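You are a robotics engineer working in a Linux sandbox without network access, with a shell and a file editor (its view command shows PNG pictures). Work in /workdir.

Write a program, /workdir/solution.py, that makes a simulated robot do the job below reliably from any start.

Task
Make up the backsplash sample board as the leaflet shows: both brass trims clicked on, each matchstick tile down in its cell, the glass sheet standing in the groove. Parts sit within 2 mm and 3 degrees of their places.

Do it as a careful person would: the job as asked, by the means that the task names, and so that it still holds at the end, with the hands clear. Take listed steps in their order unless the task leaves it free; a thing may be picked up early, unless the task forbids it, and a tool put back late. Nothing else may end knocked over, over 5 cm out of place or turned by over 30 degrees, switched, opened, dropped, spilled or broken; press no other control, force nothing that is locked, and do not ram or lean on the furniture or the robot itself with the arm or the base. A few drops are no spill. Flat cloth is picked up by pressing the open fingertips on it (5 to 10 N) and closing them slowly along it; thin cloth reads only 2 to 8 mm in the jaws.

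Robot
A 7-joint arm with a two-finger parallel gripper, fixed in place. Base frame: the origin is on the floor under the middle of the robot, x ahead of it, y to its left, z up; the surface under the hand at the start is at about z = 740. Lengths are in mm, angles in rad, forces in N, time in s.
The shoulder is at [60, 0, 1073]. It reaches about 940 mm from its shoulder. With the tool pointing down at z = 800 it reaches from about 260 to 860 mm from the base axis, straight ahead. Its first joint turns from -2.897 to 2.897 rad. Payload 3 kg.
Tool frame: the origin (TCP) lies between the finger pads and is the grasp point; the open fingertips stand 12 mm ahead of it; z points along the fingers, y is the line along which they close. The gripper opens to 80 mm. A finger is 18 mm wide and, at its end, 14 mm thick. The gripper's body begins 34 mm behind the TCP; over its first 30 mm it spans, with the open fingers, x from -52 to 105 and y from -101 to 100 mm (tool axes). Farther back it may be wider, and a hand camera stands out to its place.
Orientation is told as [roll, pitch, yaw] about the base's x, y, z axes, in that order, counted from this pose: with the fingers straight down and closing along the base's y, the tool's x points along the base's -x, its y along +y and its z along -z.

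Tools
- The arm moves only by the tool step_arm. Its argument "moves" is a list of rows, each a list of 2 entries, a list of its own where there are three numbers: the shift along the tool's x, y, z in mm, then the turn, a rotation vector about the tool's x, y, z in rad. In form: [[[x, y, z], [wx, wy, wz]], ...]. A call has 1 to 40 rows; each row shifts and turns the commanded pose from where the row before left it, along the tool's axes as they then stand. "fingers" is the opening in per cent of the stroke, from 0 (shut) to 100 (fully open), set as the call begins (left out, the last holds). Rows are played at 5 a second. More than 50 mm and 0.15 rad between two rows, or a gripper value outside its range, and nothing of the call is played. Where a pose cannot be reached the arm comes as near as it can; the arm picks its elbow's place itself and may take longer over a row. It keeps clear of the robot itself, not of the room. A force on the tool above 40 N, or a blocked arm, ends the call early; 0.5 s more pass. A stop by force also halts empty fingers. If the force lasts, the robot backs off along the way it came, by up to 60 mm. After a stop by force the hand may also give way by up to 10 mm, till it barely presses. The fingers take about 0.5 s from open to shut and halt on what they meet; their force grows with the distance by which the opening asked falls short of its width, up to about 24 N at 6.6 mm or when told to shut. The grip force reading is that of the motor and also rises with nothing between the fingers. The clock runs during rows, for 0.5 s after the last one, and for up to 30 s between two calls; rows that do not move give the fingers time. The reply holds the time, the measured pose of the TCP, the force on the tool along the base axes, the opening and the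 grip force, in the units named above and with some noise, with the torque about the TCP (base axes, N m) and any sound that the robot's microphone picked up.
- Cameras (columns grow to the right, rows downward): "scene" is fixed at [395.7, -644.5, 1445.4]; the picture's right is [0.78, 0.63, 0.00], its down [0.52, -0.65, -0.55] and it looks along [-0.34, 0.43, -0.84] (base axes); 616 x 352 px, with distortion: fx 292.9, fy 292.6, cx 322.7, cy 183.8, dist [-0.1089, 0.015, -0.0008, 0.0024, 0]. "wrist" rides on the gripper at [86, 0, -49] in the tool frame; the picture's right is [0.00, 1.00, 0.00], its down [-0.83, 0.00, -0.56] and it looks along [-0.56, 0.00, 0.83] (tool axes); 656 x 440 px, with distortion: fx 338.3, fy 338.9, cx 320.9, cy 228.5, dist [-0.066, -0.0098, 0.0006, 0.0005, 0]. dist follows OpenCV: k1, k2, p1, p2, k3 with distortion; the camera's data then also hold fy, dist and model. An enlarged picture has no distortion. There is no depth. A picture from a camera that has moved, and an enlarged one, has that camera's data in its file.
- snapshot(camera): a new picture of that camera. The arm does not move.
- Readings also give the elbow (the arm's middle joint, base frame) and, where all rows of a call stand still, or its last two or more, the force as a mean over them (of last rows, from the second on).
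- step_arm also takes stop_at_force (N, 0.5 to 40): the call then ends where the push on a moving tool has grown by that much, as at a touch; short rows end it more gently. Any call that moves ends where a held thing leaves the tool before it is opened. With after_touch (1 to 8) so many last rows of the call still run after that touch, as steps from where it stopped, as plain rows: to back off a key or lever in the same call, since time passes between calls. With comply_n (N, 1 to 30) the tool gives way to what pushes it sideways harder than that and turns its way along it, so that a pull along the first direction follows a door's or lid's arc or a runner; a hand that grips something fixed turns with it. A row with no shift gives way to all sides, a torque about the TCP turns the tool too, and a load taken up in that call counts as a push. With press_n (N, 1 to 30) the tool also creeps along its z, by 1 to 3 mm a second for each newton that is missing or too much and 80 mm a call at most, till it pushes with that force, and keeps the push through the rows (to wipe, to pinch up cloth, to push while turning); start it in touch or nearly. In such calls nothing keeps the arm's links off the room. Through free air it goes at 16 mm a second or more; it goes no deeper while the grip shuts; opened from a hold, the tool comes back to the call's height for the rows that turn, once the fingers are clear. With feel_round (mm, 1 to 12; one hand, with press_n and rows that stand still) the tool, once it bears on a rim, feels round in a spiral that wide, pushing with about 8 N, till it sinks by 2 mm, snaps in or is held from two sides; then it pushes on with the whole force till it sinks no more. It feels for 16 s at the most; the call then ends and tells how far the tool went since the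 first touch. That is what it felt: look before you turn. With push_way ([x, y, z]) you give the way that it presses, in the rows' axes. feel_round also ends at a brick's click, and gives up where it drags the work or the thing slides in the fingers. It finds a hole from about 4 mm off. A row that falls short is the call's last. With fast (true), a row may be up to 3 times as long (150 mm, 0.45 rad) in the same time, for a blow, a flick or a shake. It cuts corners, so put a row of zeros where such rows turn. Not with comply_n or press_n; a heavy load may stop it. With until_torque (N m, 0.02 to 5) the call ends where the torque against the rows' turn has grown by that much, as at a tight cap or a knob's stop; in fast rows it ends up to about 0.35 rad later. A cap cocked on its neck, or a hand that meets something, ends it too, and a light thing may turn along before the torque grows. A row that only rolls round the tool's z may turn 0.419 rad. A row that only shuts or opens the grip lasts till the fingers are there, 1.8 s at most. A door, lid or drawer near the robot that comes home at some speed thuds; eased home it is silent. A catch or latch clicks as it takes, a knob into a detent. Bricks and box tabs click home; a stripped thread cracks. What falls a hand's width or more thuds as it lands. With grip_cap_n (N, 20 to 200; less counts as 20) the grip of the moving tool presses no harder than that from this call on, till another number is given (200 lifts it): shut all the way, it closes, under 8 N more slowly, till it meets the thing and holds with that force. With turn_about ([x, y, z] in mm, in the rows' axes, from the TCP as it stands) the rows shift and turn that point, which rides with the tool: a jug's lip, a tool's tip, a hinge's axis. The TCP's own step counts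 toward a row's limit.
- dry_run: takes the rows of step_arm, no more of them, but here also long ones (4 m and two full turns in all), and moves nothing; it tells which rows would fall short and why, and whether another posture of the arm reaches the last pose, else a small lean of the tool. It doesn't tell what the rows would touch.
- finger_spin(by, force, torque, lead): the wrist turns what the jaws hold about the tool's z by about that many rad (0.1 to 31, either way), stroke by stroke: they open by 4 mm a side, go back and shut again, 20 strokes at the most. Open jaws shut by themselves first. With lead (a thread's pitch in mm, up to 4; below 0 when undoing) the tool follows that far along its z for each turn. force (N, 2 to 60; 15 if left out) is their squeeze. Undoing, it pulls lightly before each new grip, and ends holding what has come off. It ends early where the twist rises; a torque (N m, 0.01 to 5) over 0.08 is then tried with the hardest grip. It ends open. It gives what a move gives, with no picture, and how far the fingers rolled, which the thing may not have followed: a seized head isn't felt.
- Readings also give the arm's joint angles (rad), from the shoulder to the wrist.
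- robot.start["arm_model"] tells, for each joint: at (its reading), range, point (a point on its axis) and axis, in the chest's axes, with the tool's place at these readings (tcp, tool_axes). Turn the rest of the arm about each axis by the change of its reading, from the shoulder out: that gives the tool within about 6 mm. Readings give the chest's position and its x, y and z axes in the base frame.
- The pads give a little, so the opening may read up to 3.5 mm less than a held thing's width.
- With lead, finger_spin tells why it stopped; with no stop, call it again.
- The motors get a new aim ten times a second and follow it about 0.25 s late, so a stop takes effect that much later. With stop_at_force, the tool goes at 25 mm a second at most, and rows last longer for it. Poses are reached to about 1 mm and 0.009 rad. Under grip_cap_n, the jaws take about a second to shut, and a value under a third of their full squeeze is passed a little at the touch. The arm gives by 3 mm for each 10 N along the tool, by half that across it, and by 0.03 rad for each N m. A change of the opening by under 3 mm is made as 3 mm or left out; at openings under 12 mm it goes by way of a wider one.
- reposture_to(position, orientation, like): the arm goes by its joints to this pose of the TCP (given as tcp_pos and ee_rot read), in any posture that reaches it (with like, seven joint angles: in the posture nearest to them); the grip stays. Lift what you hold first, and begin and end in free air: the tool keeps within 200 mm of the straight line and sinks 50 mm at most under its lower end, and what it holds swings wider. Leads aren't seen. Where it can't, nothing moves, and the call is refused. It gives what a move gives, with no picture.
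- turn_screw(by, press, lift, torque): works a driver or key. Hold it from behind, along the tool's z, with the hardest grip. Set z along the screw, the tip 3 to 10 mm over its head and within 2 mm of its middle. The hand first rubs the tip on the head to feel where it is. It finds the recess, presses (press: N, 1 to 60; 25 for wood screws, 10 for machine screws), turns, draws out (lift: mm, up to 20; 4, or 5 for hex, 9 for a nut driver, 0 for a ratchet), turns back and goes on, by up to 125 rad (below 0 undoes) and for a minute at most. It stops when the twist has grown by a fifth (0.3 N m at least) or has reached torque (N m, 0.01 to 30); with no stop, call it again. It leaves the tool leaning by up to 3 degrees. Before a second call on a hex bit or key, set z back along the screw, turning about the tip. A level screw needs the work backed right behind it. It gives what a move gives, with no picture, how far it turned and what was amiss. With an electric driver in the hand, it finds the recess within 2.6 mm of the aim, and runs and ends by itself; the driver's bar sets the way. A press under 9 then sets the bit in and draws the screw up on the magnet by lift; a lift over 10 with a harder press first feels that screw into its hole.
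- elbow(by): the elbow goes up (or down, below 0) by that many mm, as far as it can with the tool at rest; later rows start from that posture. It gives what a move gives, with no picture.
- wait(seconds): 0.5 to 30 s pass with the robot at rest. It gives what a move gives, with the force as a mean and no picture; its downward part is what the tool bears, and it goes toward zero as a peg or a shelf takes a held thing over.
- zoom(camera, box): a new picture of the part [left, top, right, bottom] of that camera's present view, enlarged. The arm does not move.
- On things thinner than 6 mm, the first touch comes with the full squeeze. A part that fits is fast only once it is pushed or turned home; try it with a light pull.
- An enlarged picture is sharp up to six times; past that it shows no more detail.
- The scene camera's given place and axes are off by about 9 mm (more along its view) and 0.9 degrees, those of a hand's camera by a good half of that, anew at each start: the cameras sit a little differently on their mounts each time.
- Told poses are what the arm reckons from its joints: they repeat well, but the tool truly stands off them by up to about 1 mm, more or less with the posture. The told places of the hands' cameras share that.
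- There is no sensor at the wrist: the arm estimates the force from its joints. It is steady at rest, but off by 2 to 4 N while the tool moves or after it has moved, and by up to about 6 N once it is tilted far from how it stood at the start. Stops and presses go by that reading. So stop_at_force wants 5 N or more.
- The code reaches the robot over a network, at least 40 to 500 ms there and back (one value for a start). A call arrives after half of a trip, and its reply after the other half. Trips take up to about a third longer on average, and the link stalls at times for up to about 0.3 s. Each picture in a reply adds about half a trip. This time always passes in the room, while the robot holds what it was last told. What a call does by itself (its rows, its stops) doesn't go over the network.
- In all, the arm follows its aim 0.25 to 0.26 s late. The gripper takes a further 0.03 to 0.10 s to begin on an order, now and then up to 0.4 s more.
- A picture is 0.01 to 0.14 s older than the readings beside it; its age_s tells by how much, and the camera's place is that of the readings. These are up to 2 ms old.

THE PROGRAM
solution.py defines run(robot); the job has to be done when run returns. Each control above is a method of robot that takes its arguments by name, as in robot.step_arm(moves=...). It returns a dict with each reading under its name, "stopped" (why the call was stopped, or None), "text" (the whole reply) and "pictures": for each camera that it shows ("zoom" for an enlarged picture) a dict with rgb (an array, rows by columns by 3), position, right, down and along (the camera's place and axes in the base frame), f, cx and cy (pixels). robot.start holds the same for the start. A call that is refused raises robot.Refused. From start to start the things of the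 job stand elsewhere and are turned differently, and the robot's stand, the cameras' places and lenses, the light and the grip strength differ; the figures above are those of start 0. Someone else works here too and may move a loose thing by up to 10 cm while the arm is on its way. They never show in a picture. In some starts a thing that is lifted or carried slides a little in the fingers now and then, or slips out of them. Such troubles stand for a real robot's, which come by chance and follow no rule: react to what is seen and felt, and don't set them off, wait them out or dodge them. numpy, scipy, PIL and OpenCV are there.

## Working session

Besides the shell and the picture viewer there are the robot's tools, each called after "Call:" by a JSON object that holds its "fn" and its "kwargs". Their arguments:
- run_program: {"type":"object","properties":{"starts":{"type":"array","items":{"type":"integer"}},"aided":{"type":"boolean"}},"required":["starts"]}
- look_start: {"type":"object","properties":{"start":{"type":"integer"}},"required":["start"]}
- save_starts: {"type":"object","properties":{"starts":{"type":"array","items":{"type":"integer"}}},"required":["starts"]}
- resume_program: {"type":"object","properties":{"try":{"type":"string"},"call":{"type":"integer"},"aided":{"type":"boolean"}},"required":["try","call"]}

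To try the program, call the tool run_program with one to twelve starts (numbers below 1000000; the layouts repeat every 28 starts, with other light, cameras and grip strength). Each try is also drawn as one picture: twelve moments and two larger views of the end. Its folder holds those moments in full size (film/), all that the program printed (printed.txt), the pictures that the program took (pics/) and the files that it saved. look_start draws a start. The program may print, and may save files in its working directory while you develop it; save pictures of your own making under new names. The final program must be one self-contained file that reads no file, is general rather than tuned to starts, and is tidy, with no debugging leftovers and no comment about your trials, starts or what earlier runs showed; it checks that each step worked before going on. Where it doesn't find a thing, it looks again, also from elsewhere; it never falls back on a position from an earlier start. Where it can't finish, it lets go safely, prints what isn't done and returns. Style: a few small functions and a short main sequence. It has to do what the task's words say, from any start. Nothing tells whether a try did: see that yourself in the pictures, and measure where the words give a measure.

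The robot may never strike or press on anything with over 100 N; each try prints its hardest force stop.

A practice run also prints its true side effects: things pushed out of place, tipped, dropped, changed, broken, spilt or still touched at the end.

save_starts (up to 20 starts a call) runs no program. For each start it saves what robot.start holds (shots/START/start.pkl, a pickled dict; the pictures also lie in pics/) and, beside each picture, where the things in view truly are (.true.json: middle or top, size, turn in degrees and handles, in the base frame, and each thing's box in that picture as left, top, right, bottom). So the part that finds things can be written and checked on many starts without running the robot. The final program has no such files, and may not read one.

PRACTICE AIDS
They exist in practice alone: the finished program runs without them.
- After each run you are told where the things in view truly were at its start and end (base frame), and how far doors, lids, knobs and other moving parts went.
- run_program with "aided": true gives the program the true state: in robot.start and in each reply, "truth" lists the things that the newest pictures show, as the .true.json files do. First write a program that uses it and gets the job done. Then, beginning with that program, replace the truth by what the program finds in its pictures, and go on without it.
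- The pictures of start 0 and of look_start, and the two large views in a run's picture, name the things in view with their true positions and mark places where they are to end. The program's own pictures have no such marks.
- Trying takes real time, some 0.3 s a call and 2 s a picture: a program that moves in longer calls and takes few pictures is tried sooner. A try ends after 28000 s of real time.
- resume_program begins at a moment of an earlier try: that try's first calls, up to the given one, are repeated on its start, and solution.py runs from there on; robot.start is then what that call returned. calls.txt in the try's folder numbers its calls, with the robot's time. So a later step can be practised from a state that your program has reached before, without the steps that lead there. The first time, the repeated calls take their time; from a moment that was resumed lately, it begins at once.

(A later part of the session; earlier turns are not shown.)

```bash
cd /workdir && ls && wc -l src/*.py && cat dev/build.sh && cat dev/hooks.py && cat dev/sub.py && cat src/a_core.py
```

```text
dev
pics
runs
shots
solution.py
src
start0
v
  493 src/a_core.py
   72 src/b_look.py
  210 src/c_see.py
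  169 src/d_bench.py
  147 src/e_plan.py
  419 src/f_act.py
 1510 total
#!/bin/bash
# usage: dev/build.sh [extra files...]  (dev build with hooks)
cd /workdir; cat src/*.py dev/hooks.py "$@" > solution.py; python -m pyflakes solution.py 2>/dev/null | head; python -c "import ast;ast.parse(open('solution.py').read())"


import pickle, time as _time, traceback as _tb
np.set_printoptions(precision=2, suppress=True, linewidth=200)
_LOG = open("log.txt", "w")
_VIEWS, _CALLS, _STATE = [], [0], {}
def LOG(*a):
    print(*[round(float(x), 2) if isinstance(x, (float, np.floating)) else x for x in a], file=_LOG, flush=True)
def TRUTH(at):
    T = _STATE.get("truth")
    if not T: return ""
    T = T["things"] if isinstance(T, dict) else T
    T = [t for t in T if "centre" in t]
    if not T: return ""
    t = min(T, key=lambda t: np.linalg.norm(np.array(t["centre"]) - at[:3, 3]))
    m = between(at, pose(*t["centre"], np.radians(t["yaw"])))
    return "| true %s %s yaw %.0f tilt %s" % (t["name"][:6], np.round(m[:3, 3], 1), np.degrees(wrap(yaw_of(m), 0, np.pi)), t["tilt"])
_look = Camera.look
def _rec(self, points=None):
    v = _look(self, points)
    _STATE["correction"] = self.correction
    pic = dict(v.picture); pic["rgb"] = cv2.imencode(".png", np.ascontiguousarray(pic["rgb"]))[1]
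    _VIEWS.append((pic, v.width))
    LOG("  view", len(_VIEWS) - 1, "t", self.arm.reading["t"], "call", _CALLS[0])
    return v
Camera.look = _rec
_init = Bench.__init__
def _bench(self, board, views):
    _STATE["board"], _STATE["survey"] = board, len(_VIEWS) - len(views)
    _init(self, board, views)
Bench.__init__ = _bench
class _Counted:
    def __init__(self, robot): self._r = robot
    def __getattr__(self, name):
        f = getattr(self._r, name)
        if name in ("start", "Refused"): return f
        def call(**k):
            _CALLS[0] += 1
            r = f(**k)
            if name == "zoom": _STATE["truth"] = r.get("truth")
            if name == "step_arm" and (r.get("heard") or r["stopped"] and "stop_at_force" not in k or "40" in str(r["stopped"])):
                LOG("  EVENT", _CALLS[0], r["t"], r.get("heard"), r["stopped"], r["tcp_pos"], r["width"])
            return r
        return call
_run = run
def run(robot):
    try:
        _run(_Counted(robot))
    except Exception:
        LOG(_tb.format_exc()); raise
    finally:
        pickle.dump((_VIEWS, _STATE.get("board"), _STATE.get("correction"), _STATE.get("survey")), open("log.pkl", "wb"))
def sub(path, old, new, count=1):
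    path='/workdir/src/'+path
    s=open(path).read()
    assert s.count(old)>=1, (path, old)
    open(path,'w').write(s.replace(old,new,count))
"""Make up the backsplash sample board: two brass trims, sixteen tiles and a glass sheet.

Lengths are in mm. A pose is a 4 x 4 matrix. The hand's frame has its origin at the TCP, z up
along the fingers, y along their stroke and the camera on its -x side. The board's frame has its
origin in the middle of the cells' floor, x toward the groove and z up. A part's frame has its
origin in the part's middle, x along its length and z up.
"""
import itertools
from dataclasses import dataclass, replace

import cv2
import numpy as np
from scipy import ndimage
from scipy.optimize import least_squares
from scipy.spatial.transform import Rotation

# The leaflet's rows in its order, from the groove forward; each from left to right, with the
# tiles' lengths in cell units.
ROWS = (
    (("teal", 3), ("white", 2), ("blue", 3)),
    (("white", 4), ("grey", 4)),
    (("blue", 2), ("teal", 3), ("white", 3)),
    (("grey", 3), ("white", 3), ("teal", 2)),
    (("teal", 4), ("blue", 4)),
    (("white", 2), ("grey", 4), ("blue", 2)),
)

# The kit.
CELL_UNIT, ROW_PITCH, JOINT = 26.0, 19.0, 4.0
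RIB_PROFILE = np.array([[1.6, 0.0], [1.6, 2.1], [0.0, 5.4]])
CELL_FLOOR, FRAME_X, FRAME_SIZE = 21.0, 16.0, (174.0, 258.0, 20.0)
TILE_WIDTH, TILE_HEIGHT, ROUNDING = 15.0, 10.0, 0.9
TRIM_SIZE, TRIM_Y, TRIM_TOP, TRIM_SLOT = (115.6, 13.8, 12.0), 114.5, 11.8, 4.5
GLASS_SIZE, GROOVE_X, RACK_FLOOR, RACK_SIZE = (200.0, 6.0, 90.0), 82.8, 8.0, (228.0, 58.0, 26.0)
LEAFLET_SLOPE = 1.8

# The robot.
SURFACE_Z = 740.0
SHOULDER = np.array([60.0, 0.0, 1073.0])
WRIST_HEIGHT, WRIST_OFFSET, NEAREST, FARTHEST = 207.0, 88.0, 215.0, 715.0
TOOL_AXES = np.diag([-1.0, 1.0, -1.0])
TIP, PAD_FRONT, PAD_GIVE, STROKE = 12.4, 8.8, 0.9, 80.0
RELEASE, RUB = 6.0, 1.2  # how far the fingers open to let go, and how far they press in to slide a part
CAMERA_MOUNT = np.array([[0, 0.8270, 0.5622, -85.9], [1, 0, 0, 0.1], [0, 0.5622, -0.8270, 49.35], [0, 0, 0, 1]])
WHOLE_PICTURE = (0, 0, 656, 440)


class Trouble(Exception):
    """A step could not be done."""


# ---------------------------------------------------------------- poses

def pose(x=0.0, y=0.0, z=0.0, yaw=0.0, pitch=0.0, roll=0.0):
    m = np.eye(4)
    m[:3, 3] = x, y, z
    if yaw or pitch or roll:
        m[:3, :3] = Rotation.from_euler("xyz", [roll, pitch, yaw]).as_matrix()
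    return m


def twist(v):
    """The pose of a shift v[:3] and a rotation vector v[3:6]."""
    m = pose(*v[:3])
    m[:3, :3] = Rotation.from_rotvec(v[3:6]).as_matrix()
    return m


def untwist(m):
    return np.r_[m[:3, 3], Rotation.from_matrix(m[:3, :3]).as_rotvec()]


def apply(m, points):
    return np.asarray(points, float) @ m[:3, :3].T + m[:3, 3]


def between(a, b):
    """Pose b as seen from pose a."""
    return np.linalg.solve(a, b)


def gap(a, b):
    """How far two poses are apart, a turn counted at a lever of 50 mm."""
    return np.linalg.norm(untwist(between(a, b)) * [1, 1, 1, 50, 50, 50])


def raised(m, height):
    return pose(z=height) @ m


def wrap(angle, middle=0.0, period=2 * np.pi):
    return (angle - middle + period / 2) % period - period / 2 + middle


def yaw_of(m):
    return np.arctan2(m[1, 0] - m[0, 1], m[0, 0] + m[1, 1])


def polar(m):
    """Distance and bearing of a pose from the shoulder's axis."""
    x, y = m[:2, 3] - SHOULDER[:2]
    return np.hypot(x, y), np.arctan2(y, x)


def at_polar(distance, bearing, z, yaw=0.0):
    return pose(SHOULDER[0], yaw=bearing) @ pose(distance, 0, z, yaw)


def wrist_turn(hand):
    """The hand's yaw against its bearing, on the branch that the last joint covers."""
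    return wrap(yaw_of(hand) - polar(hand)[1], 0.7)


def wrist_place(hand):
    """The middle of the arm's wrist, which stands off the hand's axis toward the shoulder."""
    up = hand[:3, 2]
    flange = hand[:3, 3] + WRIST_HEIGHT * up
    inward = SHOULDER - flange - up * (up @ (SHOULDER - flange))
    return flange + WRIST_OFFSET * inward / np.linalg.norm(inward)


def reachable(hand, spare=0.0):
    stretch = np.linalg.norm(wrist_place(hand) - SHOULDER)
    return NEAREST + spare < stretch < FARTHEST - spare and -1.9 < wrist_turn(hand) < 3.3


# ---------------------------------------------------------------- the arm

class Arm:
    """Keeps the commanded pose of the hand and turns goals into rows."""

    def __init__(self, robot):
        self.robot, self.reading, self.offset, self.snaps = robot, robot.start, np.zeros(3), 0
        self.aim = self.measured

    @property
    def measured(self):
        roll, pitch, yaw = self.reading["ee_rot"]
        return pose(*self.reading["tcp_pos"] + self.offset, yaw, pitch, roll)

    @property
    def width(self):
        return self.reading["width"]

    def agree_with(self, hand):
        """Count positions from here on as the camera does, which tells this pose for the hand."""
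        shift = hand[:3, 3] - self.measured[:3, 3]
        self.offset, self.aim = self.offset + shift, pose(*shift) @ self.aim

    def rows(self, path):
        steps = [untwist(between(a, b)).reshape(2, 3) @ TOOL_AXES for a, b in zip([self.aim] + path, path)]
        return np.round(steps, 6).tolist()

    def can_follow(self, path):
        path = path[::-1][::len(path) // 40 + 1][::-1]
        try:
            return "every row is in reach" in self.robot.dry_run(moves=self.rows(path))["text"]
        except self.robot.Refused:
            return False

    def follow(self, path, settle=0, **options):
        """Run through the poses; False if the arm was stopped or fell short on the way."""
        path = path + path[-1:] * settle
        for first in range(0, len(path), 40):
            leg = path[first:first + 40]
            try:
                self.reading = self.robot.step_arm(moves=self.rows(leg), **options)
            except self.robot.Refused as refusal:
                raise Trouble(f"a move was refused: {refusal}") from refusal
            self.snaps += "snap" in str(self.reading.get("heard"))
            if self.reading["stopped"] or gap(leg[-1], self.measured) > 12:
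                poses = [m for a, b in zip([self.aim] + leg, leg) for m in line(a, b, 0.25)]
                nearest = min(poses, key=lambda m: gap(m, self.measured))
                self.aim = nearest if gap(nearest, self.measured) < 2.5 else self.measured
                return False
            self.aim = leg[-1]
        return True

    def move(self, goal, step=20.0, **options):
        return self.follow(line(self.aim, goal, step), **options)

    def travel(self, path, **options):
        """Follow a path through free air."""
        if not self.follow(path, settle=1, **options):
            raise Trouble("the arm did not get where it was sent")
        self.aim = self.aim @ twist(0.3 * untwist(between(self.aim, self.measured)))

    def fingers(self, width):
        self.follow([self.aim], fingers=opening(width))

    def rise(self, height):
        self.move(raised(self.aim, height))

    def let_go(self):
        """Set down whatever is held, open the fingers and get clear."""
        if self.reading["grasp_force"] > 8 and self.width > 2:
            self.move(raised(self.aim, SURFACE_Z + TIP - self.aim[2, 3]), step=4, stop_at_force=6)
            self.fingers(self.width + RELEASE)
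        self.rise(max(20.0, SURFACE_Z + 150 - self.aim[2, 3]))

    @property
    def twisted(self):
        return abs(self.reading["joint angles"][2]) > 1.0

    def untwist_elbow(self):
        """Bring the elbow back into the upright plane through the hand, which has to be in free air."""
        _, lift, _, bend, _, tilt, _ = self.reading["joint angles"]
        like = [polar(self.aim)[1], lift, 0.0, bend, 0.0, tilt, -wrist_turn(self.aim)]
        try:
            self.reading = self.robot.reposture_to(position=list(self.reading["tcp_pos"]),
                                                   orientation=list(self.reading["ee_rot"]), like=like)
        except self.robot.Refused:
            LOG("REPOSTURE REFUSED")
            return
        LOG("reposture", self.reading["joint angles"], untwist(between(self.aim, self.measured)), self.reading["stopped"])
        self.aim = self.measured


def opening(width):
    return 100 * min(width, STROKE) / STROKE


def arc(a, b, height):
    """Poses that rise from a to the height, swing round the base and come down on b."""
    start, end = (raised(m, max(0.0, height - m[2, 3])) for m in (a, b))
    return line(a, start, 20) + [start] + swing(start, end) + [end] + line(end, b, 20)


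def line(a, b, step):
    change = untwist(between(a, b))
    count = int(np.ceil(max(np.linalg.norm(change[:3]) / step, np.linalg.norm(change[3:]) / 0.13, 1e-9)))
    return [a @ twist(change * k / count) for k in range(1, count + 1)]


def swing(a, b, fineness=1):
    """Poses from a to b along an arc round the base, the wrist turning the way its range allows."""
    def split(m):
        lean = between(at_polar(*polar(m), m[2, 3]), m @ pose(yaw=-wrist_turn(m)))
        return np.r_[polar(m), m[2, 3], wrist_turn(m), untwist(lean)[3:]]

    start, change = split(a), split(b) - split(a)
    length = np.linalg.norm(change[:3] * [1, max(polar(a)[0], polar(b)[0]), 1])
    turn = abs(change[1] + change[3]) + 0.9 * np.linalg.norm(change[[1, 4, 5]])
    count = int(np.ceil(max(length / 40, turn / 0.13, 1e-9))) * fineness
    values = [start + change * k / count for k in range(1, count + 1)]
    return [at_polar(*v[:3]) @ twist(np.r_[0, 0, 0, v[4:]]) @ pose(yaw=v[3]) for v in values]


# ---------------------------------------------------------------- pictures and edge fitting

def lattice(xs, ys, z=0.0):
    """A level grid of points: rows along xs, columns along ys."""
    return np.stack(np.meshgrid(xs, ys, [z], indexing="ij"), -1)[:, :, 0]


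class View:
    """An enlarged picture of the wrist camera. The correction is that of the camera's mount
    (six values) and focal length (one)."""

    def __init__(self, picture, correction, width=STROKE):
        self.picture, self.correction, self.width = picture, correction, width
        self.rgb = picture["rgb"].astype(np.float32)
        self.told = np.eye(4)
        self.told[:3] = np.column_stack([picture[k] for k in ("right", "down", "along", "position")])
        self.hand = self.told @ np.linalg.inv(CAMERA_MOUNT)

    @property
    def camera(self):
        return self.told @ twist(self.correction)

    def project(self, points):
        seen = apply(np.linalg.inv(self.camera), points)
        focal = self.picture["f"] * (1 + self.correction[6])
        return focal * seen[..., :2] / np.maximum(seen[..., 2:], 1.0) + [self.picture["cx"], self.picture["cy"]]

    def sample(self, pixels):
        """Colours at the pixels, nan outside the picture."""
        grid = np.clip(pixels, -9, 9999).reshape(len(pixels), -1, 2).astype(np.float32)
        colours = cv2.remap(self.rgb, grid, None, cv2.INTER_LINEAR, borderValue=(np.nan,) * 3)
        return colours.reshape(pixels.shape[:-1] + (3,))

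    def behind_fingers(self, points):
        """Which points the fingers or the palm may hide."""
        eye = between(self.hand, self.camera)[:3, 3]
        rays = apply(np.linalg.inv(self.hand), points) - eye
        hit = eye + rays * (-PAD_FRONT - eye[0]) / np.maximum(rays[..., :1], 1e-6)
        rise, side = hit[..., 2] + TIP, np.abs(hit[..., 1]) - self.width / 2
        return (rise > 0) & (side > -0.2 * self.width / 2) & (side < 16 + np.maximum(rise - 17, 0)) | (rise > 31)

    def plan(self, plane, xs, ys):
        """The picture laid flat on a plane: rows along xs, columns along ys, nan where unseen."""
        points = apply(plane, lattice(xs, ys))
        colours = self.sample(self.project(points))
        colours[self.behind_fingers(points)] = np.nan
        return colours


def edge(start, end, count, contrast=0):
    """Samples on an edge: place, direction, and 1 if it is brighter on its right, 0 if unknown."""
    start, end = np.asarray(start, float), np.asarray(end, float)
    direction = (end - start) / np.linalg.norm(end - start)
    return np.c_[np.linspace(start, end, count), np.tile(np.r_[direction, contrast], (count, 1))]


def box_edges(size, eye, creases):
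    """The outline of a box with rounded corners as it shows from the eye, with or without its creases."""
    half, found = np.asarray(size) / 2, []
    for axis, signs in itertools.product(range(3), itertools.product((1, -1), repeat=2)):
        corner, way = np.insert(signs, axis, 0), np.eye(3)[axis]
        faces = np.sum(corner * eye > half)
        if faces == 1 or faces == 2 and creases:
            core = corner * (half - ROUNDING)
            out = np.cross(way, eye - core) if faces == 1 else corner
            middle = core + ROUNDING * out * np.sign(out @ corner) / np.linalg.norm(out)
            reach = way * (half[axis] - min(2.5, half[axis] / 2))
            found.append(edge(middle - reach, middle + reach, 12 if half[axis] > 15 else 2 if axis == 2 else 8))
    return np.vstack(found)


class EdgeScan:
    """The picture's contrast across each sample of a model's edges."""

    def __init__(self, view, edges, at, reach):
        self.view, self.at = view, at
        points = apply(at, edges[:, :3])
        pixels = view.project(points)
        along = view.project(apply(at, edges[:, :3] + edges[:, 3:6])) - pixels
        along /= np.linalg.norm(along, axis=1, keepdims=True) + 1e-9
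        normals = along[:, ::-1] * [-1, 1]
        scales = view.picture["f"] / np.linalg.norm(points - view.camera[:3, 3], axis=1)
        self.steps = np.arange(-reach, reach + 0.01, 0.1)
        across = pixels[:, None] + self.steps[:, None] * (scales[:, None] * normals)[:, None]
        strips = np.mean([view.sample(across + k * along[:, None]) for k in (-2, -1, 0, 1, 2)], axis=0)
        blur = max(2.0, 9.0 / np.median(scales))
        slopes = ndimage.gaussian_filter1d(np.sqrt(strips), blur, axis=1, order=1) * blur * 2.5
        signed = np.maximum(edges[:, 6:] * slopes.sum(2) / np.sqrt(3), 0)
        contrast = np.where(edges[:, 6:] == 0, np.linalg.norm(slopes, axis=2), signed)
        keep = np.isfinite(contrast[:, len(self.steps) // 2])
        self.contrast, self.points = np.nan_to_num(contrast[keep]), edges[keep, :3]
        self.pixels, self.normals = pixels[keep], (normals / scales[:, None])[keep]

    def shifts(self, at):
        """How far each sample moves across its edge, in mm, with the model at another pose."""
        return np.sum((self.view.project(apply(at, self.points)) - self.pixels) * self.normals, axis=1)

    def gradient(self, motions):
        return np.column_stack([self.shifts(self.at @ twist(m)) for m in motions])

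    def search(self, motions, reach):
        """The pose, of a grid of them along three motions, with most contrast under its edges."""
        values = np.linspace(-reach, reach, 21)
        grid = np.array(list(itertools.product(values, repeat=3)))
        strength = ndimage.gaussian_filter1d(self.contrast / (self.contrast + 2.0), max(1.0, reach / 2), axis=1)
        index = np.rint((grid @ self.gradient(motions).T - self.steps[0]) * 10).astype(int)
        scores = strength[np.arange(len(strength)), np.clip(index, 0, len(self.steps) - 1)].sum(1)
        return self.at @ twist(grid[np.argmax(scores)] @ motions)

    def peaks(self, window):
        """For each sample, where the nearest clear edge lies and whether there is one."""
        c = self.contrast
        tops = np.zeros_like(c)
        tops[:, 1:-1] = c[:, 1:-1] * ((c[:, 1:-1] > c[:, :-2]) & (c[:, 1:-1] >= c[:, 2:]))
        tops *= (tops > 0.35) * (np.abs(self.steps) <= window) / (1 + (self.steps / window * 2) ** 2)
        return self.steps[np.argmax(tops, axis=1)], tops.max(1) > 0


def motions(names, lever):
    """Unit motions by name (x, y, z, and roll, pitch, yaw as r, p, w): 1 mm at the lever's end."""
    return np.diag([1, 1, 1] + [1 / lever] * 3)[["xyzrpw".index(n) for n in names]]


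def align(view, outline, at, lever, reach=0.0, search="xyw", refine="xyw", windows=(1.2, 0.7)):
    """Fit a model to the picture. outline(eye) gives its edges. Returns the pose and the share of
    the edges that the picture bears out."""
    def scan(span):
        return EdgeScan(view, outline(between(at, view.camera)[:3, 3]), at, span)

    if len(scan(1.0).points) < 12:
        return at, 0.0
    while reach >= 2.0:
        at = scan(2.2 * reach).search(motions(search, lever), reach)
        reach /= 3
    for window in windows:
        edges, free = scan(window + 2.0), motions(refine, lever)
        offsets, found = edges.peaks(window)
        gradient = edges.gradient(free)[found]
        fit = least_squares(lambda v: np.r_[gradient @ v - offsets[found], 0.15 * v], np.zeros(len(free)),
                            loss="cauchy", f_scale=window / 4)
        at = at @ twist(fit.x @ free)
    return at, support(view, outline, at)


def support(view, outline, at, tolerance=0.6):
    """The share of a model's edges that the picture shows within the tolerance, or within a pixel."""
    eye = between(at, view.camera)[:3, 3]
    edges = EdgeScan(view, outline(eye), at, 3.0)
    tolerance = max(tolerance, np.linalg.norm(eye) / view.picture["f"])
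    return edges.peaks(tolerance)[1].mean() if len(edges.points) >= 12 else 0.0


# ---------------------------------------------------------------- the board and the camera

def cells():
    """Colour, middle (x, y) and length of each tile's cell, in the leaflet's order."""
    for index, row in enumerate(ROWS):
        left = 4 * CELL_UNIT
        for colour, units in row:
            length = units * CELL_UNIT
            yield colour, np.array([(2.5 - index) * ROW_PITCH, left - length / 2]), length
            left -= length


def cell_edges(eye, middle, length):
    """The outline of an empty cell's dark floor between its white ribs."""
    found = []
    for out in np.array([[1, 0], [0, 1], [-1, 0], [0, -1]]):
        way = np.array([-out[1], out[0]])
        half = np.array([ROW_PITCH, length]) / 2
        distances = np.abs(out) @ half - RIB_PROFILE[:, 0]
        eye_out = (eye[:2] - middle) @ out
        inmost = np.argmin((distances - eye_out) / (eye[2] - RIB_PROFILE[:, 1]))
        centre, z = middle + out * distances[inmost], RIB_PROFILE[inmost, 1]
        reach = np.abs(way) @ half - 7.5
        found.append(edge([*(centre - way * reach), z], [*(centre + way * reach), z], 4 if out[1] else 6, 1))
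    return np.vstack(found)


def grid_edges(eye):
    return np.vstack([cell_edges(eye, middle, length) for _, middle, length in cells()])


def log_colours(colours):
    """Log brightness, blueness and greenness."""
    r, g, b = np.moveaxis(np.log(colours + 8.0), -1, 0)
    return np.stack([(r + g + b) / 3, b - r, g - 0.7 * r - 0.3 * b], axis=-1)


def rectangles(mask, xs, ys):
    """Pose, length, width and filled share of the rectangle round each patch of a plan's mask."""
    step = xs[1] - xs[0]
    for contour in cv2.findContours(mask.astype(np.uint8), cv2.RETR_EXTERNAL, cv2.CHAIN_APPROX_NONE)[0]:
        (x, y), (a, b), angle = cv2.minAreaRect(contour[:, :, ::-1].copy())
        yaw = wrap(np.radians(angle + 90 * (b > a)), 0, np.pi)
        filled = cv2.contourArea(contour) / max(a * b, 1)
        yield pose(xs[0] + x * step, ys[0] + y * step, 0, yaw), (max(a, b) + 1) * step, (min(a, b) + 1) * step, filled


def spot_board(view):
    """Rough poses for the board: patches of its grid's size that lack the colour of wood."""
    xs, ys = np.arange(100.0, 1000, 2), np.arange(-800.0, 800, 2)
    blueness = log_colours(view.plan(pose(z=SURFACE_Z + CELL_FLOOR), xs, ys))[..., 1]
    for level in (-0.4, -0.3, -0.5, -0.2, -0.6):
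        mask = cv2.morphologyEx((blueness > level).astype(np.uint8), cv2.MORPH_OPEN, np.ones((11, 11)))
        for at, length, width, filled in rectangles(mask, xs, ys):
            if 195 < length < 250 and 102 < width < 135 and filled > 0.8:
                yield pose(*at[:2, 3], SURFACE_Z + CELL_FLOOR, wrap(yaw_of(at) + np.pi / 2, polar(at)[1], np.pi))


def facing(target, distance, pitch=0.0):
    """The hand's pose that puts the target in the middle of the picture, the hand turned like it."""
    hand = target @ pose(pitch=pitch)
    return hand @ pose(*-apply(CAMERA_MOUNT, [0, 0, distance]))


def fit_board(view, guess):
    """The board's pose in one view, and the share of its grid that the view bears out."""
    best = guess, 0.0
    for across, along in itertools.product((0, -ROW_PITCH, ROW_PITCH), (0, -14, 14)):
        if best[1] < 0.85:
            fit = align(view, grid_edges, guess @ pose(across, along), 100, 9, refine="xyzrpw",
                        windows=(8, 6, 4, 2, 1.2, 0.7))
            best = max(best, fit, key=lambda f: f[1])
    return best


def solve_camera(views, boards):
    """Set the camera's correction to what agrees best with all views, and give the board's pose."""
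    scans = [EdgeScan(v, grid_edges(between(b, v.camera)[:3, 3]), b, 3.0) for v, b in zip(views, boards)]
    peaks = [scan.peaks(0.8) for scan in scans]
    level = pose(*boards[0][:2, 3], SURFACE_Z + CELL_FLOOR, yaw_of(boards[0]))

    def board_at(values):
        return level @ pose(values[7], values[8], 0, 0.01 * values[9])

    def misfit(values):
        views[0].correction[:] = values[:7] * [1, 1, 1, 0.003, 0.003, 0.003, 0.002]
        errors = [(scan.shifts(board_at(values)) - offsets)[found] for scan, (offsets, found) in zip(scans, peaks)]
        return np.concatenate(errors + [0.05 * values[:6], 0.5 * values[6:7]])

    values = least_squares(misfit, np.zeros(10), loss="soft_l1", f_scale=0.3).x
    if np.median(np.abs(misfit(values))) > 0.4:
        raise Trouble("the views of the board do not agree")
    return board_at(values)
```

```bash
cd /workdir && cat src/b_look.py
```

```text
class Camera:
    """The wrist camera: takes views and knows how its true mount differs from the told one."""

    def __init__(self, arm):
        self.arm, self.correction = arm, np.zeros(7)

    def look(self, points=None):
        """A picture of the whole field, or of the part of it that holds the points."""
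        box = WHOLE_PICTURE
        if points is not None:
            whole = View(self.arm.robot.start["pictures"]["wrist"], self.correction)
            whole.told = self.arm.measured @ CAMERA_MOUNT
            pixels = whole.project(points)
            low = np.clip(pixels.min(0), 0, np.subtract(box[2:], 110))
            box = np.r_[low, np.clip(pixels.max(0), low + 110, box[2:])].round().tolist()
        picture = self.arm.robot.zoom(camera="wrist", box=list(box))["pictures"]["zoom"]
        view = View(picture, self.correction, self.arm.width)
        self.arm.agree_with(view.hand)
        return view


def corners(at, size):
    return apply(at, np.array(list(itertools.product((-0.5, 0.5), repeat=3))) * size)


def overlook(distance, bearing, yaw=np.pi, height=430.0):
    """The hand's pose for a picture of the table from above."""
    hand = at_polar(distance, bearing, SURFACE_Z + height, yaw) @ pose(pitch=0.5)
    return hand @ pose(*-CAMERA_MOUNT[:3, 3])


def find_board(arm, camera):
    """Look over the table till the board's grid shows."""
    for distance, bearing in itertools.product((500, 380), (0.0, -0.7, 0.7)):
        arm.travel(arc(arm.aim, overlook(distance, bearing, 0.0), SURFACE_Z + 250), fingers=100)
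        for guess in spot_board(camera.look()):
            arm.travel(arc(arm.aim, facing(guess, 260), 0))
            board, share = fit_board(camera.look(corners(guess, (190, 280, 0))), guess)
            if share > 0.75:
                return pose(*board[:2, 3], guess[2, 3], yaw_of(board))
    raise Trouble("the board was not found")


def calibrate(arm, camera):
    """Find the board and, from views of it all round, the camera's true mount."""
    board = find_board(arm, camera)
    views, boards = [], []
    for distance, yaw in ((220, 0.0), (220, -1.3), (360, -1.2), (360, 1.57), (220, 1.57), (240, 2.8)):
        arm.travel(arc(arm.aim, facing(board @ pose(yaw=yaw), distance), 0))
        view = camera.look(corners(board, (160, 250, 0)))
        fitted, share = fit_board(view, board)
        LOG("cal", share, fitted[:3, 3])
        if share > 0.75:
            views.append(view)
            boards.append(fitted)
    if len(views) < 4:
        raise Trouble("the board did not show clearly")
    return solve_camera(views, boards)


def survey(arm, camera, board, attempt=0):
    """Views from above that cover the table round the board; each attempt takes them from other places."""
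    nearer, aside = ((0, 0.0), (70, 0.2), (-30, -0.2), (130, 0.0))[attempt % 4]
    stations = [(480, turn) for turn in (-0.75, 0.0, 0.75)] + [(720, turn) for turn in (0.66, 0.22, -0.22, -0.66)]
    for distance, turn in stations:
        hand = overlook(distance - nearer, polar(board)[1] + turn + aside)
        arm.travel(arc(arm.aim, hand, SURFACE_Z + 320), fingers=100)
        yield camera.look()
        if arm.twisted and distance < 500:
            arm.untwist_elbow()
```

```bash
cd /workdir && cat src/c_see.py
```

```text
# ---------------------------------------------------------------- finding the parts

@dataclass(eq=False)
class Part:
    """A tile (by its colour), a trim or the glass, and where it is or has to go."""
    kind: str
    size: tuple
    at: np.ndarray
    share: float = 0.0
    upset: bool = False

    def outline(self, eye):
        edges = box_edges(self.size, eye, creases=self.kind in ("glass", "brass"))
        return edges[edges[:, 2] > -20]

    def like(self, other):
        return self.kind == other.kind and self.size[0] == other.size[0]

    def fitted(self, view, reach, **options):
        """The part as the view shows it, within reach of where it was."""
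        at, share = align(view, self.outline, self.at, self.size[0] / 2, reach, **options)
        return replace(self, at=at, share=share)

    def lying(self, on_side):
        """The part lying flat or on its side, on the same ground."""
        width, height = sorted(self.size[1:], reverse=not on_side)
        at = raised(self.at, (height - self.size[2]) / 2)
        return replace(self, size=(self.size[0], width, height), at=at, upset=on_side)

    def become(self, other):
        self.size, self.at, self.upset = other.size, other.at, other.upset

    @property
    def clear(self):
        return self.share > {"brass": 0.35, "glass": 0.75}.get(self.kind, 0.55)

    @property
    def on_table(self):
        return self.at[2, 3] < SURFACE_Z + 12


def tile_size(units):
    return units * CELL_UNIT - JOINT, TILE_WIDTH, TILE_HEIGHT


KIT = {(colour, tile_size(units)[0]) for row in ROWS for colour, units in row} | {("brass", TRIM_SIZE[0])}


def top_points(size, inset):
    """A grid of points on a box's top."""
    xs, ys = (np.linspace(inset - s / 2, s / 2 - inset, n) for s, n in zip(size, (12, 3)))
    return lattice(xs, ys, size[2] / 2).reshape(-1, 3)


def side_points(size, eye, distance):
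    """Points beside each of a box's four sides that it does not hide from the eye."""
    half, sides = np.asarray(size) / 2, []
    for out in np.array([[1, 0, 0], [-1, 0, 0], [0, 1, 0], [0, -1, 0]]):
        middle = out * (half + distance) + [0, 0, -half[2] if out @ eye > np.abs(out) @ half else half[2]]
        reach = 0.7 * half * np.cross(out, [0, 0, 1])
        sides.append(np.linspace(middle - reach, middle + reach, 9))
    return np.array(sides)


def stand_out(colours, step):
    """How each point of a plan differs in log colour from its surroundings."""
    features = log_colours(cv2.GaussianBlur(colours, (0, 0), 1.0))
    features -= np.nanmedian(features[::8, ::8], axis=(0, 1))
    gains = np.array([40, 150, 400])
    coded = np.clip(np.nan_to_num(features) * gains + 128, 0, 255).astype(np.uint8)
    return features - (cv2.medianBlur(coded, int(35 / step) * 2 + 1) - 128.0) / gains


def kind_of(colour, wood):
    """What a thing is, by its log colour and that of the wood round it."""
    bright, blue, green = colour - wood
    if green > 0.25:
        return "teal"
    if colour[1] - 2.5 * green > 0.22:
        return "blue"
    if blue > 0.25:
        return "white" if bright + colour[0] > 5.32 else "grey"
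    return "brass" if green > 0.03 else None


def colour_at(view, points):
    """The median log colour over the last axis of points; nan if any of them is out of sight."""
    colours = log_colours(view.sample(view.project(points)))
    colours[view.behind_fingers(points)] = np.nan
    return np.median(colours, axis=-2)


def identify(view, part):
    """What a box that was fitted to the view is; None unless it stands out on all four sides."""
    eye = between(part.at, view.camera)[:3, 3]
    top = colour_at(view, apply(part.at, top_points(part.size, 3.0)))
    sides = colour_at(view, apply(part.at, side_points(part.size, eye, 5.0)))
    contrasts = np.linalg.norm((top - sides) * [0.2, 1, 3], axis=1)
    if contrasts.min() > max(0.15, 0.4 * np.median(contrasts)):
        return kind_of(top, np.median(sides, axis=0))


def locate(view, part, reach):
    """A tile or a trim fitted to the view, whether it lies flat or on its side."""
    flat = part.lying(False).fitted(view, reach)
    if flat.share < 0.8:
        tipped = part.lying(True).fitted(view, reach)
        if tipped.share > max(0.8, flat.share + 0.15):
            return tipped
    return flat


def confirm(view, part):
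    """The part, if the view shows it on the table about where it was."""
    seen = locate(view, part, 6.0)
    return seen if seen.clear and seen.on_table and identify(view, seen) == part.kind else None


def shows_slot(view, trim):
    """Whether a trim's top has the sharp steps of the slot that belongs underneath."""
    xs, ys = np.linspace(-46, 46, 47), TRIM_SLOT * np.array([-3, -2, -1, 0, 1, 2, 3]) / 3
    colours = np.log(view.plan(raised(trim.at, trim.size[2] / 2), xs, ys) + 8)
    steps = np.linalg.norm(np.diff(colours, 3, axis=1)[:, [0, -1]], axis=2)
    return np.mean(steps.min(1) > 0.3) > 0.5


def see_glass(view, glass):
    """The glass fitted to the view, whether it stands upright or leans."""
    half = GLASS_SIZE[2] / 2
    starts = [glass.at @ pose(z=-half, roll=lean) @ pose(z=half) for lean in (0, -0.06, 0.06)]
    fits = [replace(glass, at=at).fitted(view, 0.0, refine="xyzrpw", windows=(3, 2, 1.2, 0.7))
            for at in starts + [glass.fitted(view, 6.0).at]]
    return max(fits, key=lambda fit: fit.share)


def spot_parts(view):
    """The tiles and trims that lie on the table in a view from above."""
    eye = view.camera[:3, 3]
    step = (eye[2] - SURFACE_Z) / 340
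    xs, ys = (middle + step * np.arange(-360, 360) for middle in eye[:2])
    difference = stand_out(view.plan(pose(z=SURFACE_Z + 6), xs, ys), step)
    guesses, found = [], []
    for channel, level in ((1, 0.3), (1, 0.15), (1, 0.7), (2, 0.35), (2, 0.06), (2, 0.035)):
        mask = (difference[..., channel] > level).astype(np.uint8)
        mask = cv2.morphologyEx(mask, cv2.MORPH_OPEN, cv2.getStructuringElement(cv2.MORPH_ELLIPSE, (5, 5)))
        for at, length, width, filled in rectangles(mask, xs, ys):
            if 38 < length < 135 and 8 < width < 32 and filled > 0.6:
                size = TRIM_SIZE if level < 0.1 else tile_size(int(np.clip(round(length / CELL_UNIT), 2, 4)))
                at = raised(at, SURFACE_Z + size[2] / 2)
                if abs(length - size[0] - 3) < 16 and not any(g.size == size and gap(g.at, at) < 3 for g in guesses):
                    guesses.append(Part("brass" if size == TRIM_SIZE else "tile", size, at))
    for part in (locate(view, guess, 4.0) for guess in guesses):
        part.kind = identify(view, part)
        if (part.kind, part.size[0]) in KIT and part.clear:
            found.append(part)
    return best_of(found)


def covers(at, size, margin, points):
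    """Which of the points lie over or under a box."""
    return np.all(np.abs(apply(np.linalg.inv(at), points)[..., :2]) < np.array(size[:2]) / 2 + margin, axis=-1)


def spot_by_colour(view, plane, part, colour, known):
    """How well, and at which pose, a patch on the board is like the part's top, the known parts aside."""
    xs, ys, taps = np.arange(-130.0, 160), np.arange(-190.0, 190), np.arange(-66.0, 67)
    points, kernel, eye = apply(plane, lattice(xs, ys)), lattice(taps, taps), view.camera[:3, 3]
    colours = np.nan_to_num(log_colours(view.plan(plane, xs, ys)), nan=-9.0)
    likeness = np.exp(-10 * np.sum((np.tanh(colours / 0.4) - np.tanh(colour / 0.4))[..., 1:] ** 2, axis=2))
    if part.kind in ("white", "grey"):
        likeness *= (colours[..., 0] > 4.8) == (part.kind == "white")
    for other in known:
        on_top = eye + (points - eye) * (other.at[2, 3] + other.size[2] / 2 - eye[2]) / (plane[2, 3] - eye[2])
        likeness[covers(other.at, other.size, 2.0, on_top)] *= 0.3
    allowed = covers(plane @ pose(FRAME_X), FRAME_SIZE, 12.0, points) & steep(view, points)
    best = 0.0, plane
    for yaw in np.arange(0, np.pi, np.pi / 60):
        core, body, halo = (covers(pose(yaw=yaw), part.size, margin, kernel) for margin in (-1.5, 1.5, 6.0))
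        scores = allowed * cv2.filter2D(likeness, -1, core / core.sum() - (halo & ~body) / (halo & ~body).sum())
        row, column = np.unravel_index(np.argmax(scores), scores.shape)
        best = max(best, (scores[row, column], plane @ pose(xs[row], ys[column], 0, yaw)), key=lambda b: b[0])
    return best


def overlap(a, b):
    return np.all(np.abs(between(a.at, b.at)[:2, 3]) < (a.size[0] / 2, 8))


def best_of(parts):
    """Of parts that claim the same place, the one that the pictures bear out best."""
    def merit(part):
        return part.share + part.size[0] / 200 + sum(part.like(p) and overlap(part, p) for p in parts) / 10

    kept = []
    for part in sorted(parts, key=merit, reverse=True):
        if not any(overlap(other, part) for other in kept):
            kept.append(part)
    return kept


def steep(view, points):
    rays = points - view.camera[:3, 3]
    return np.linalg.norm(rays[..., :2], axis=-1) < -0.4 * rays[..., 2]


def in_sight(view, part):
    """Whether the view looks steeply down on the part's place, with nothing of the hand before it."""
    return steep(view, part.at[:3, 3]) and np.isfinite(colour_at(view, corners(part.at, np.add(part.size, 20)))).all()
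```

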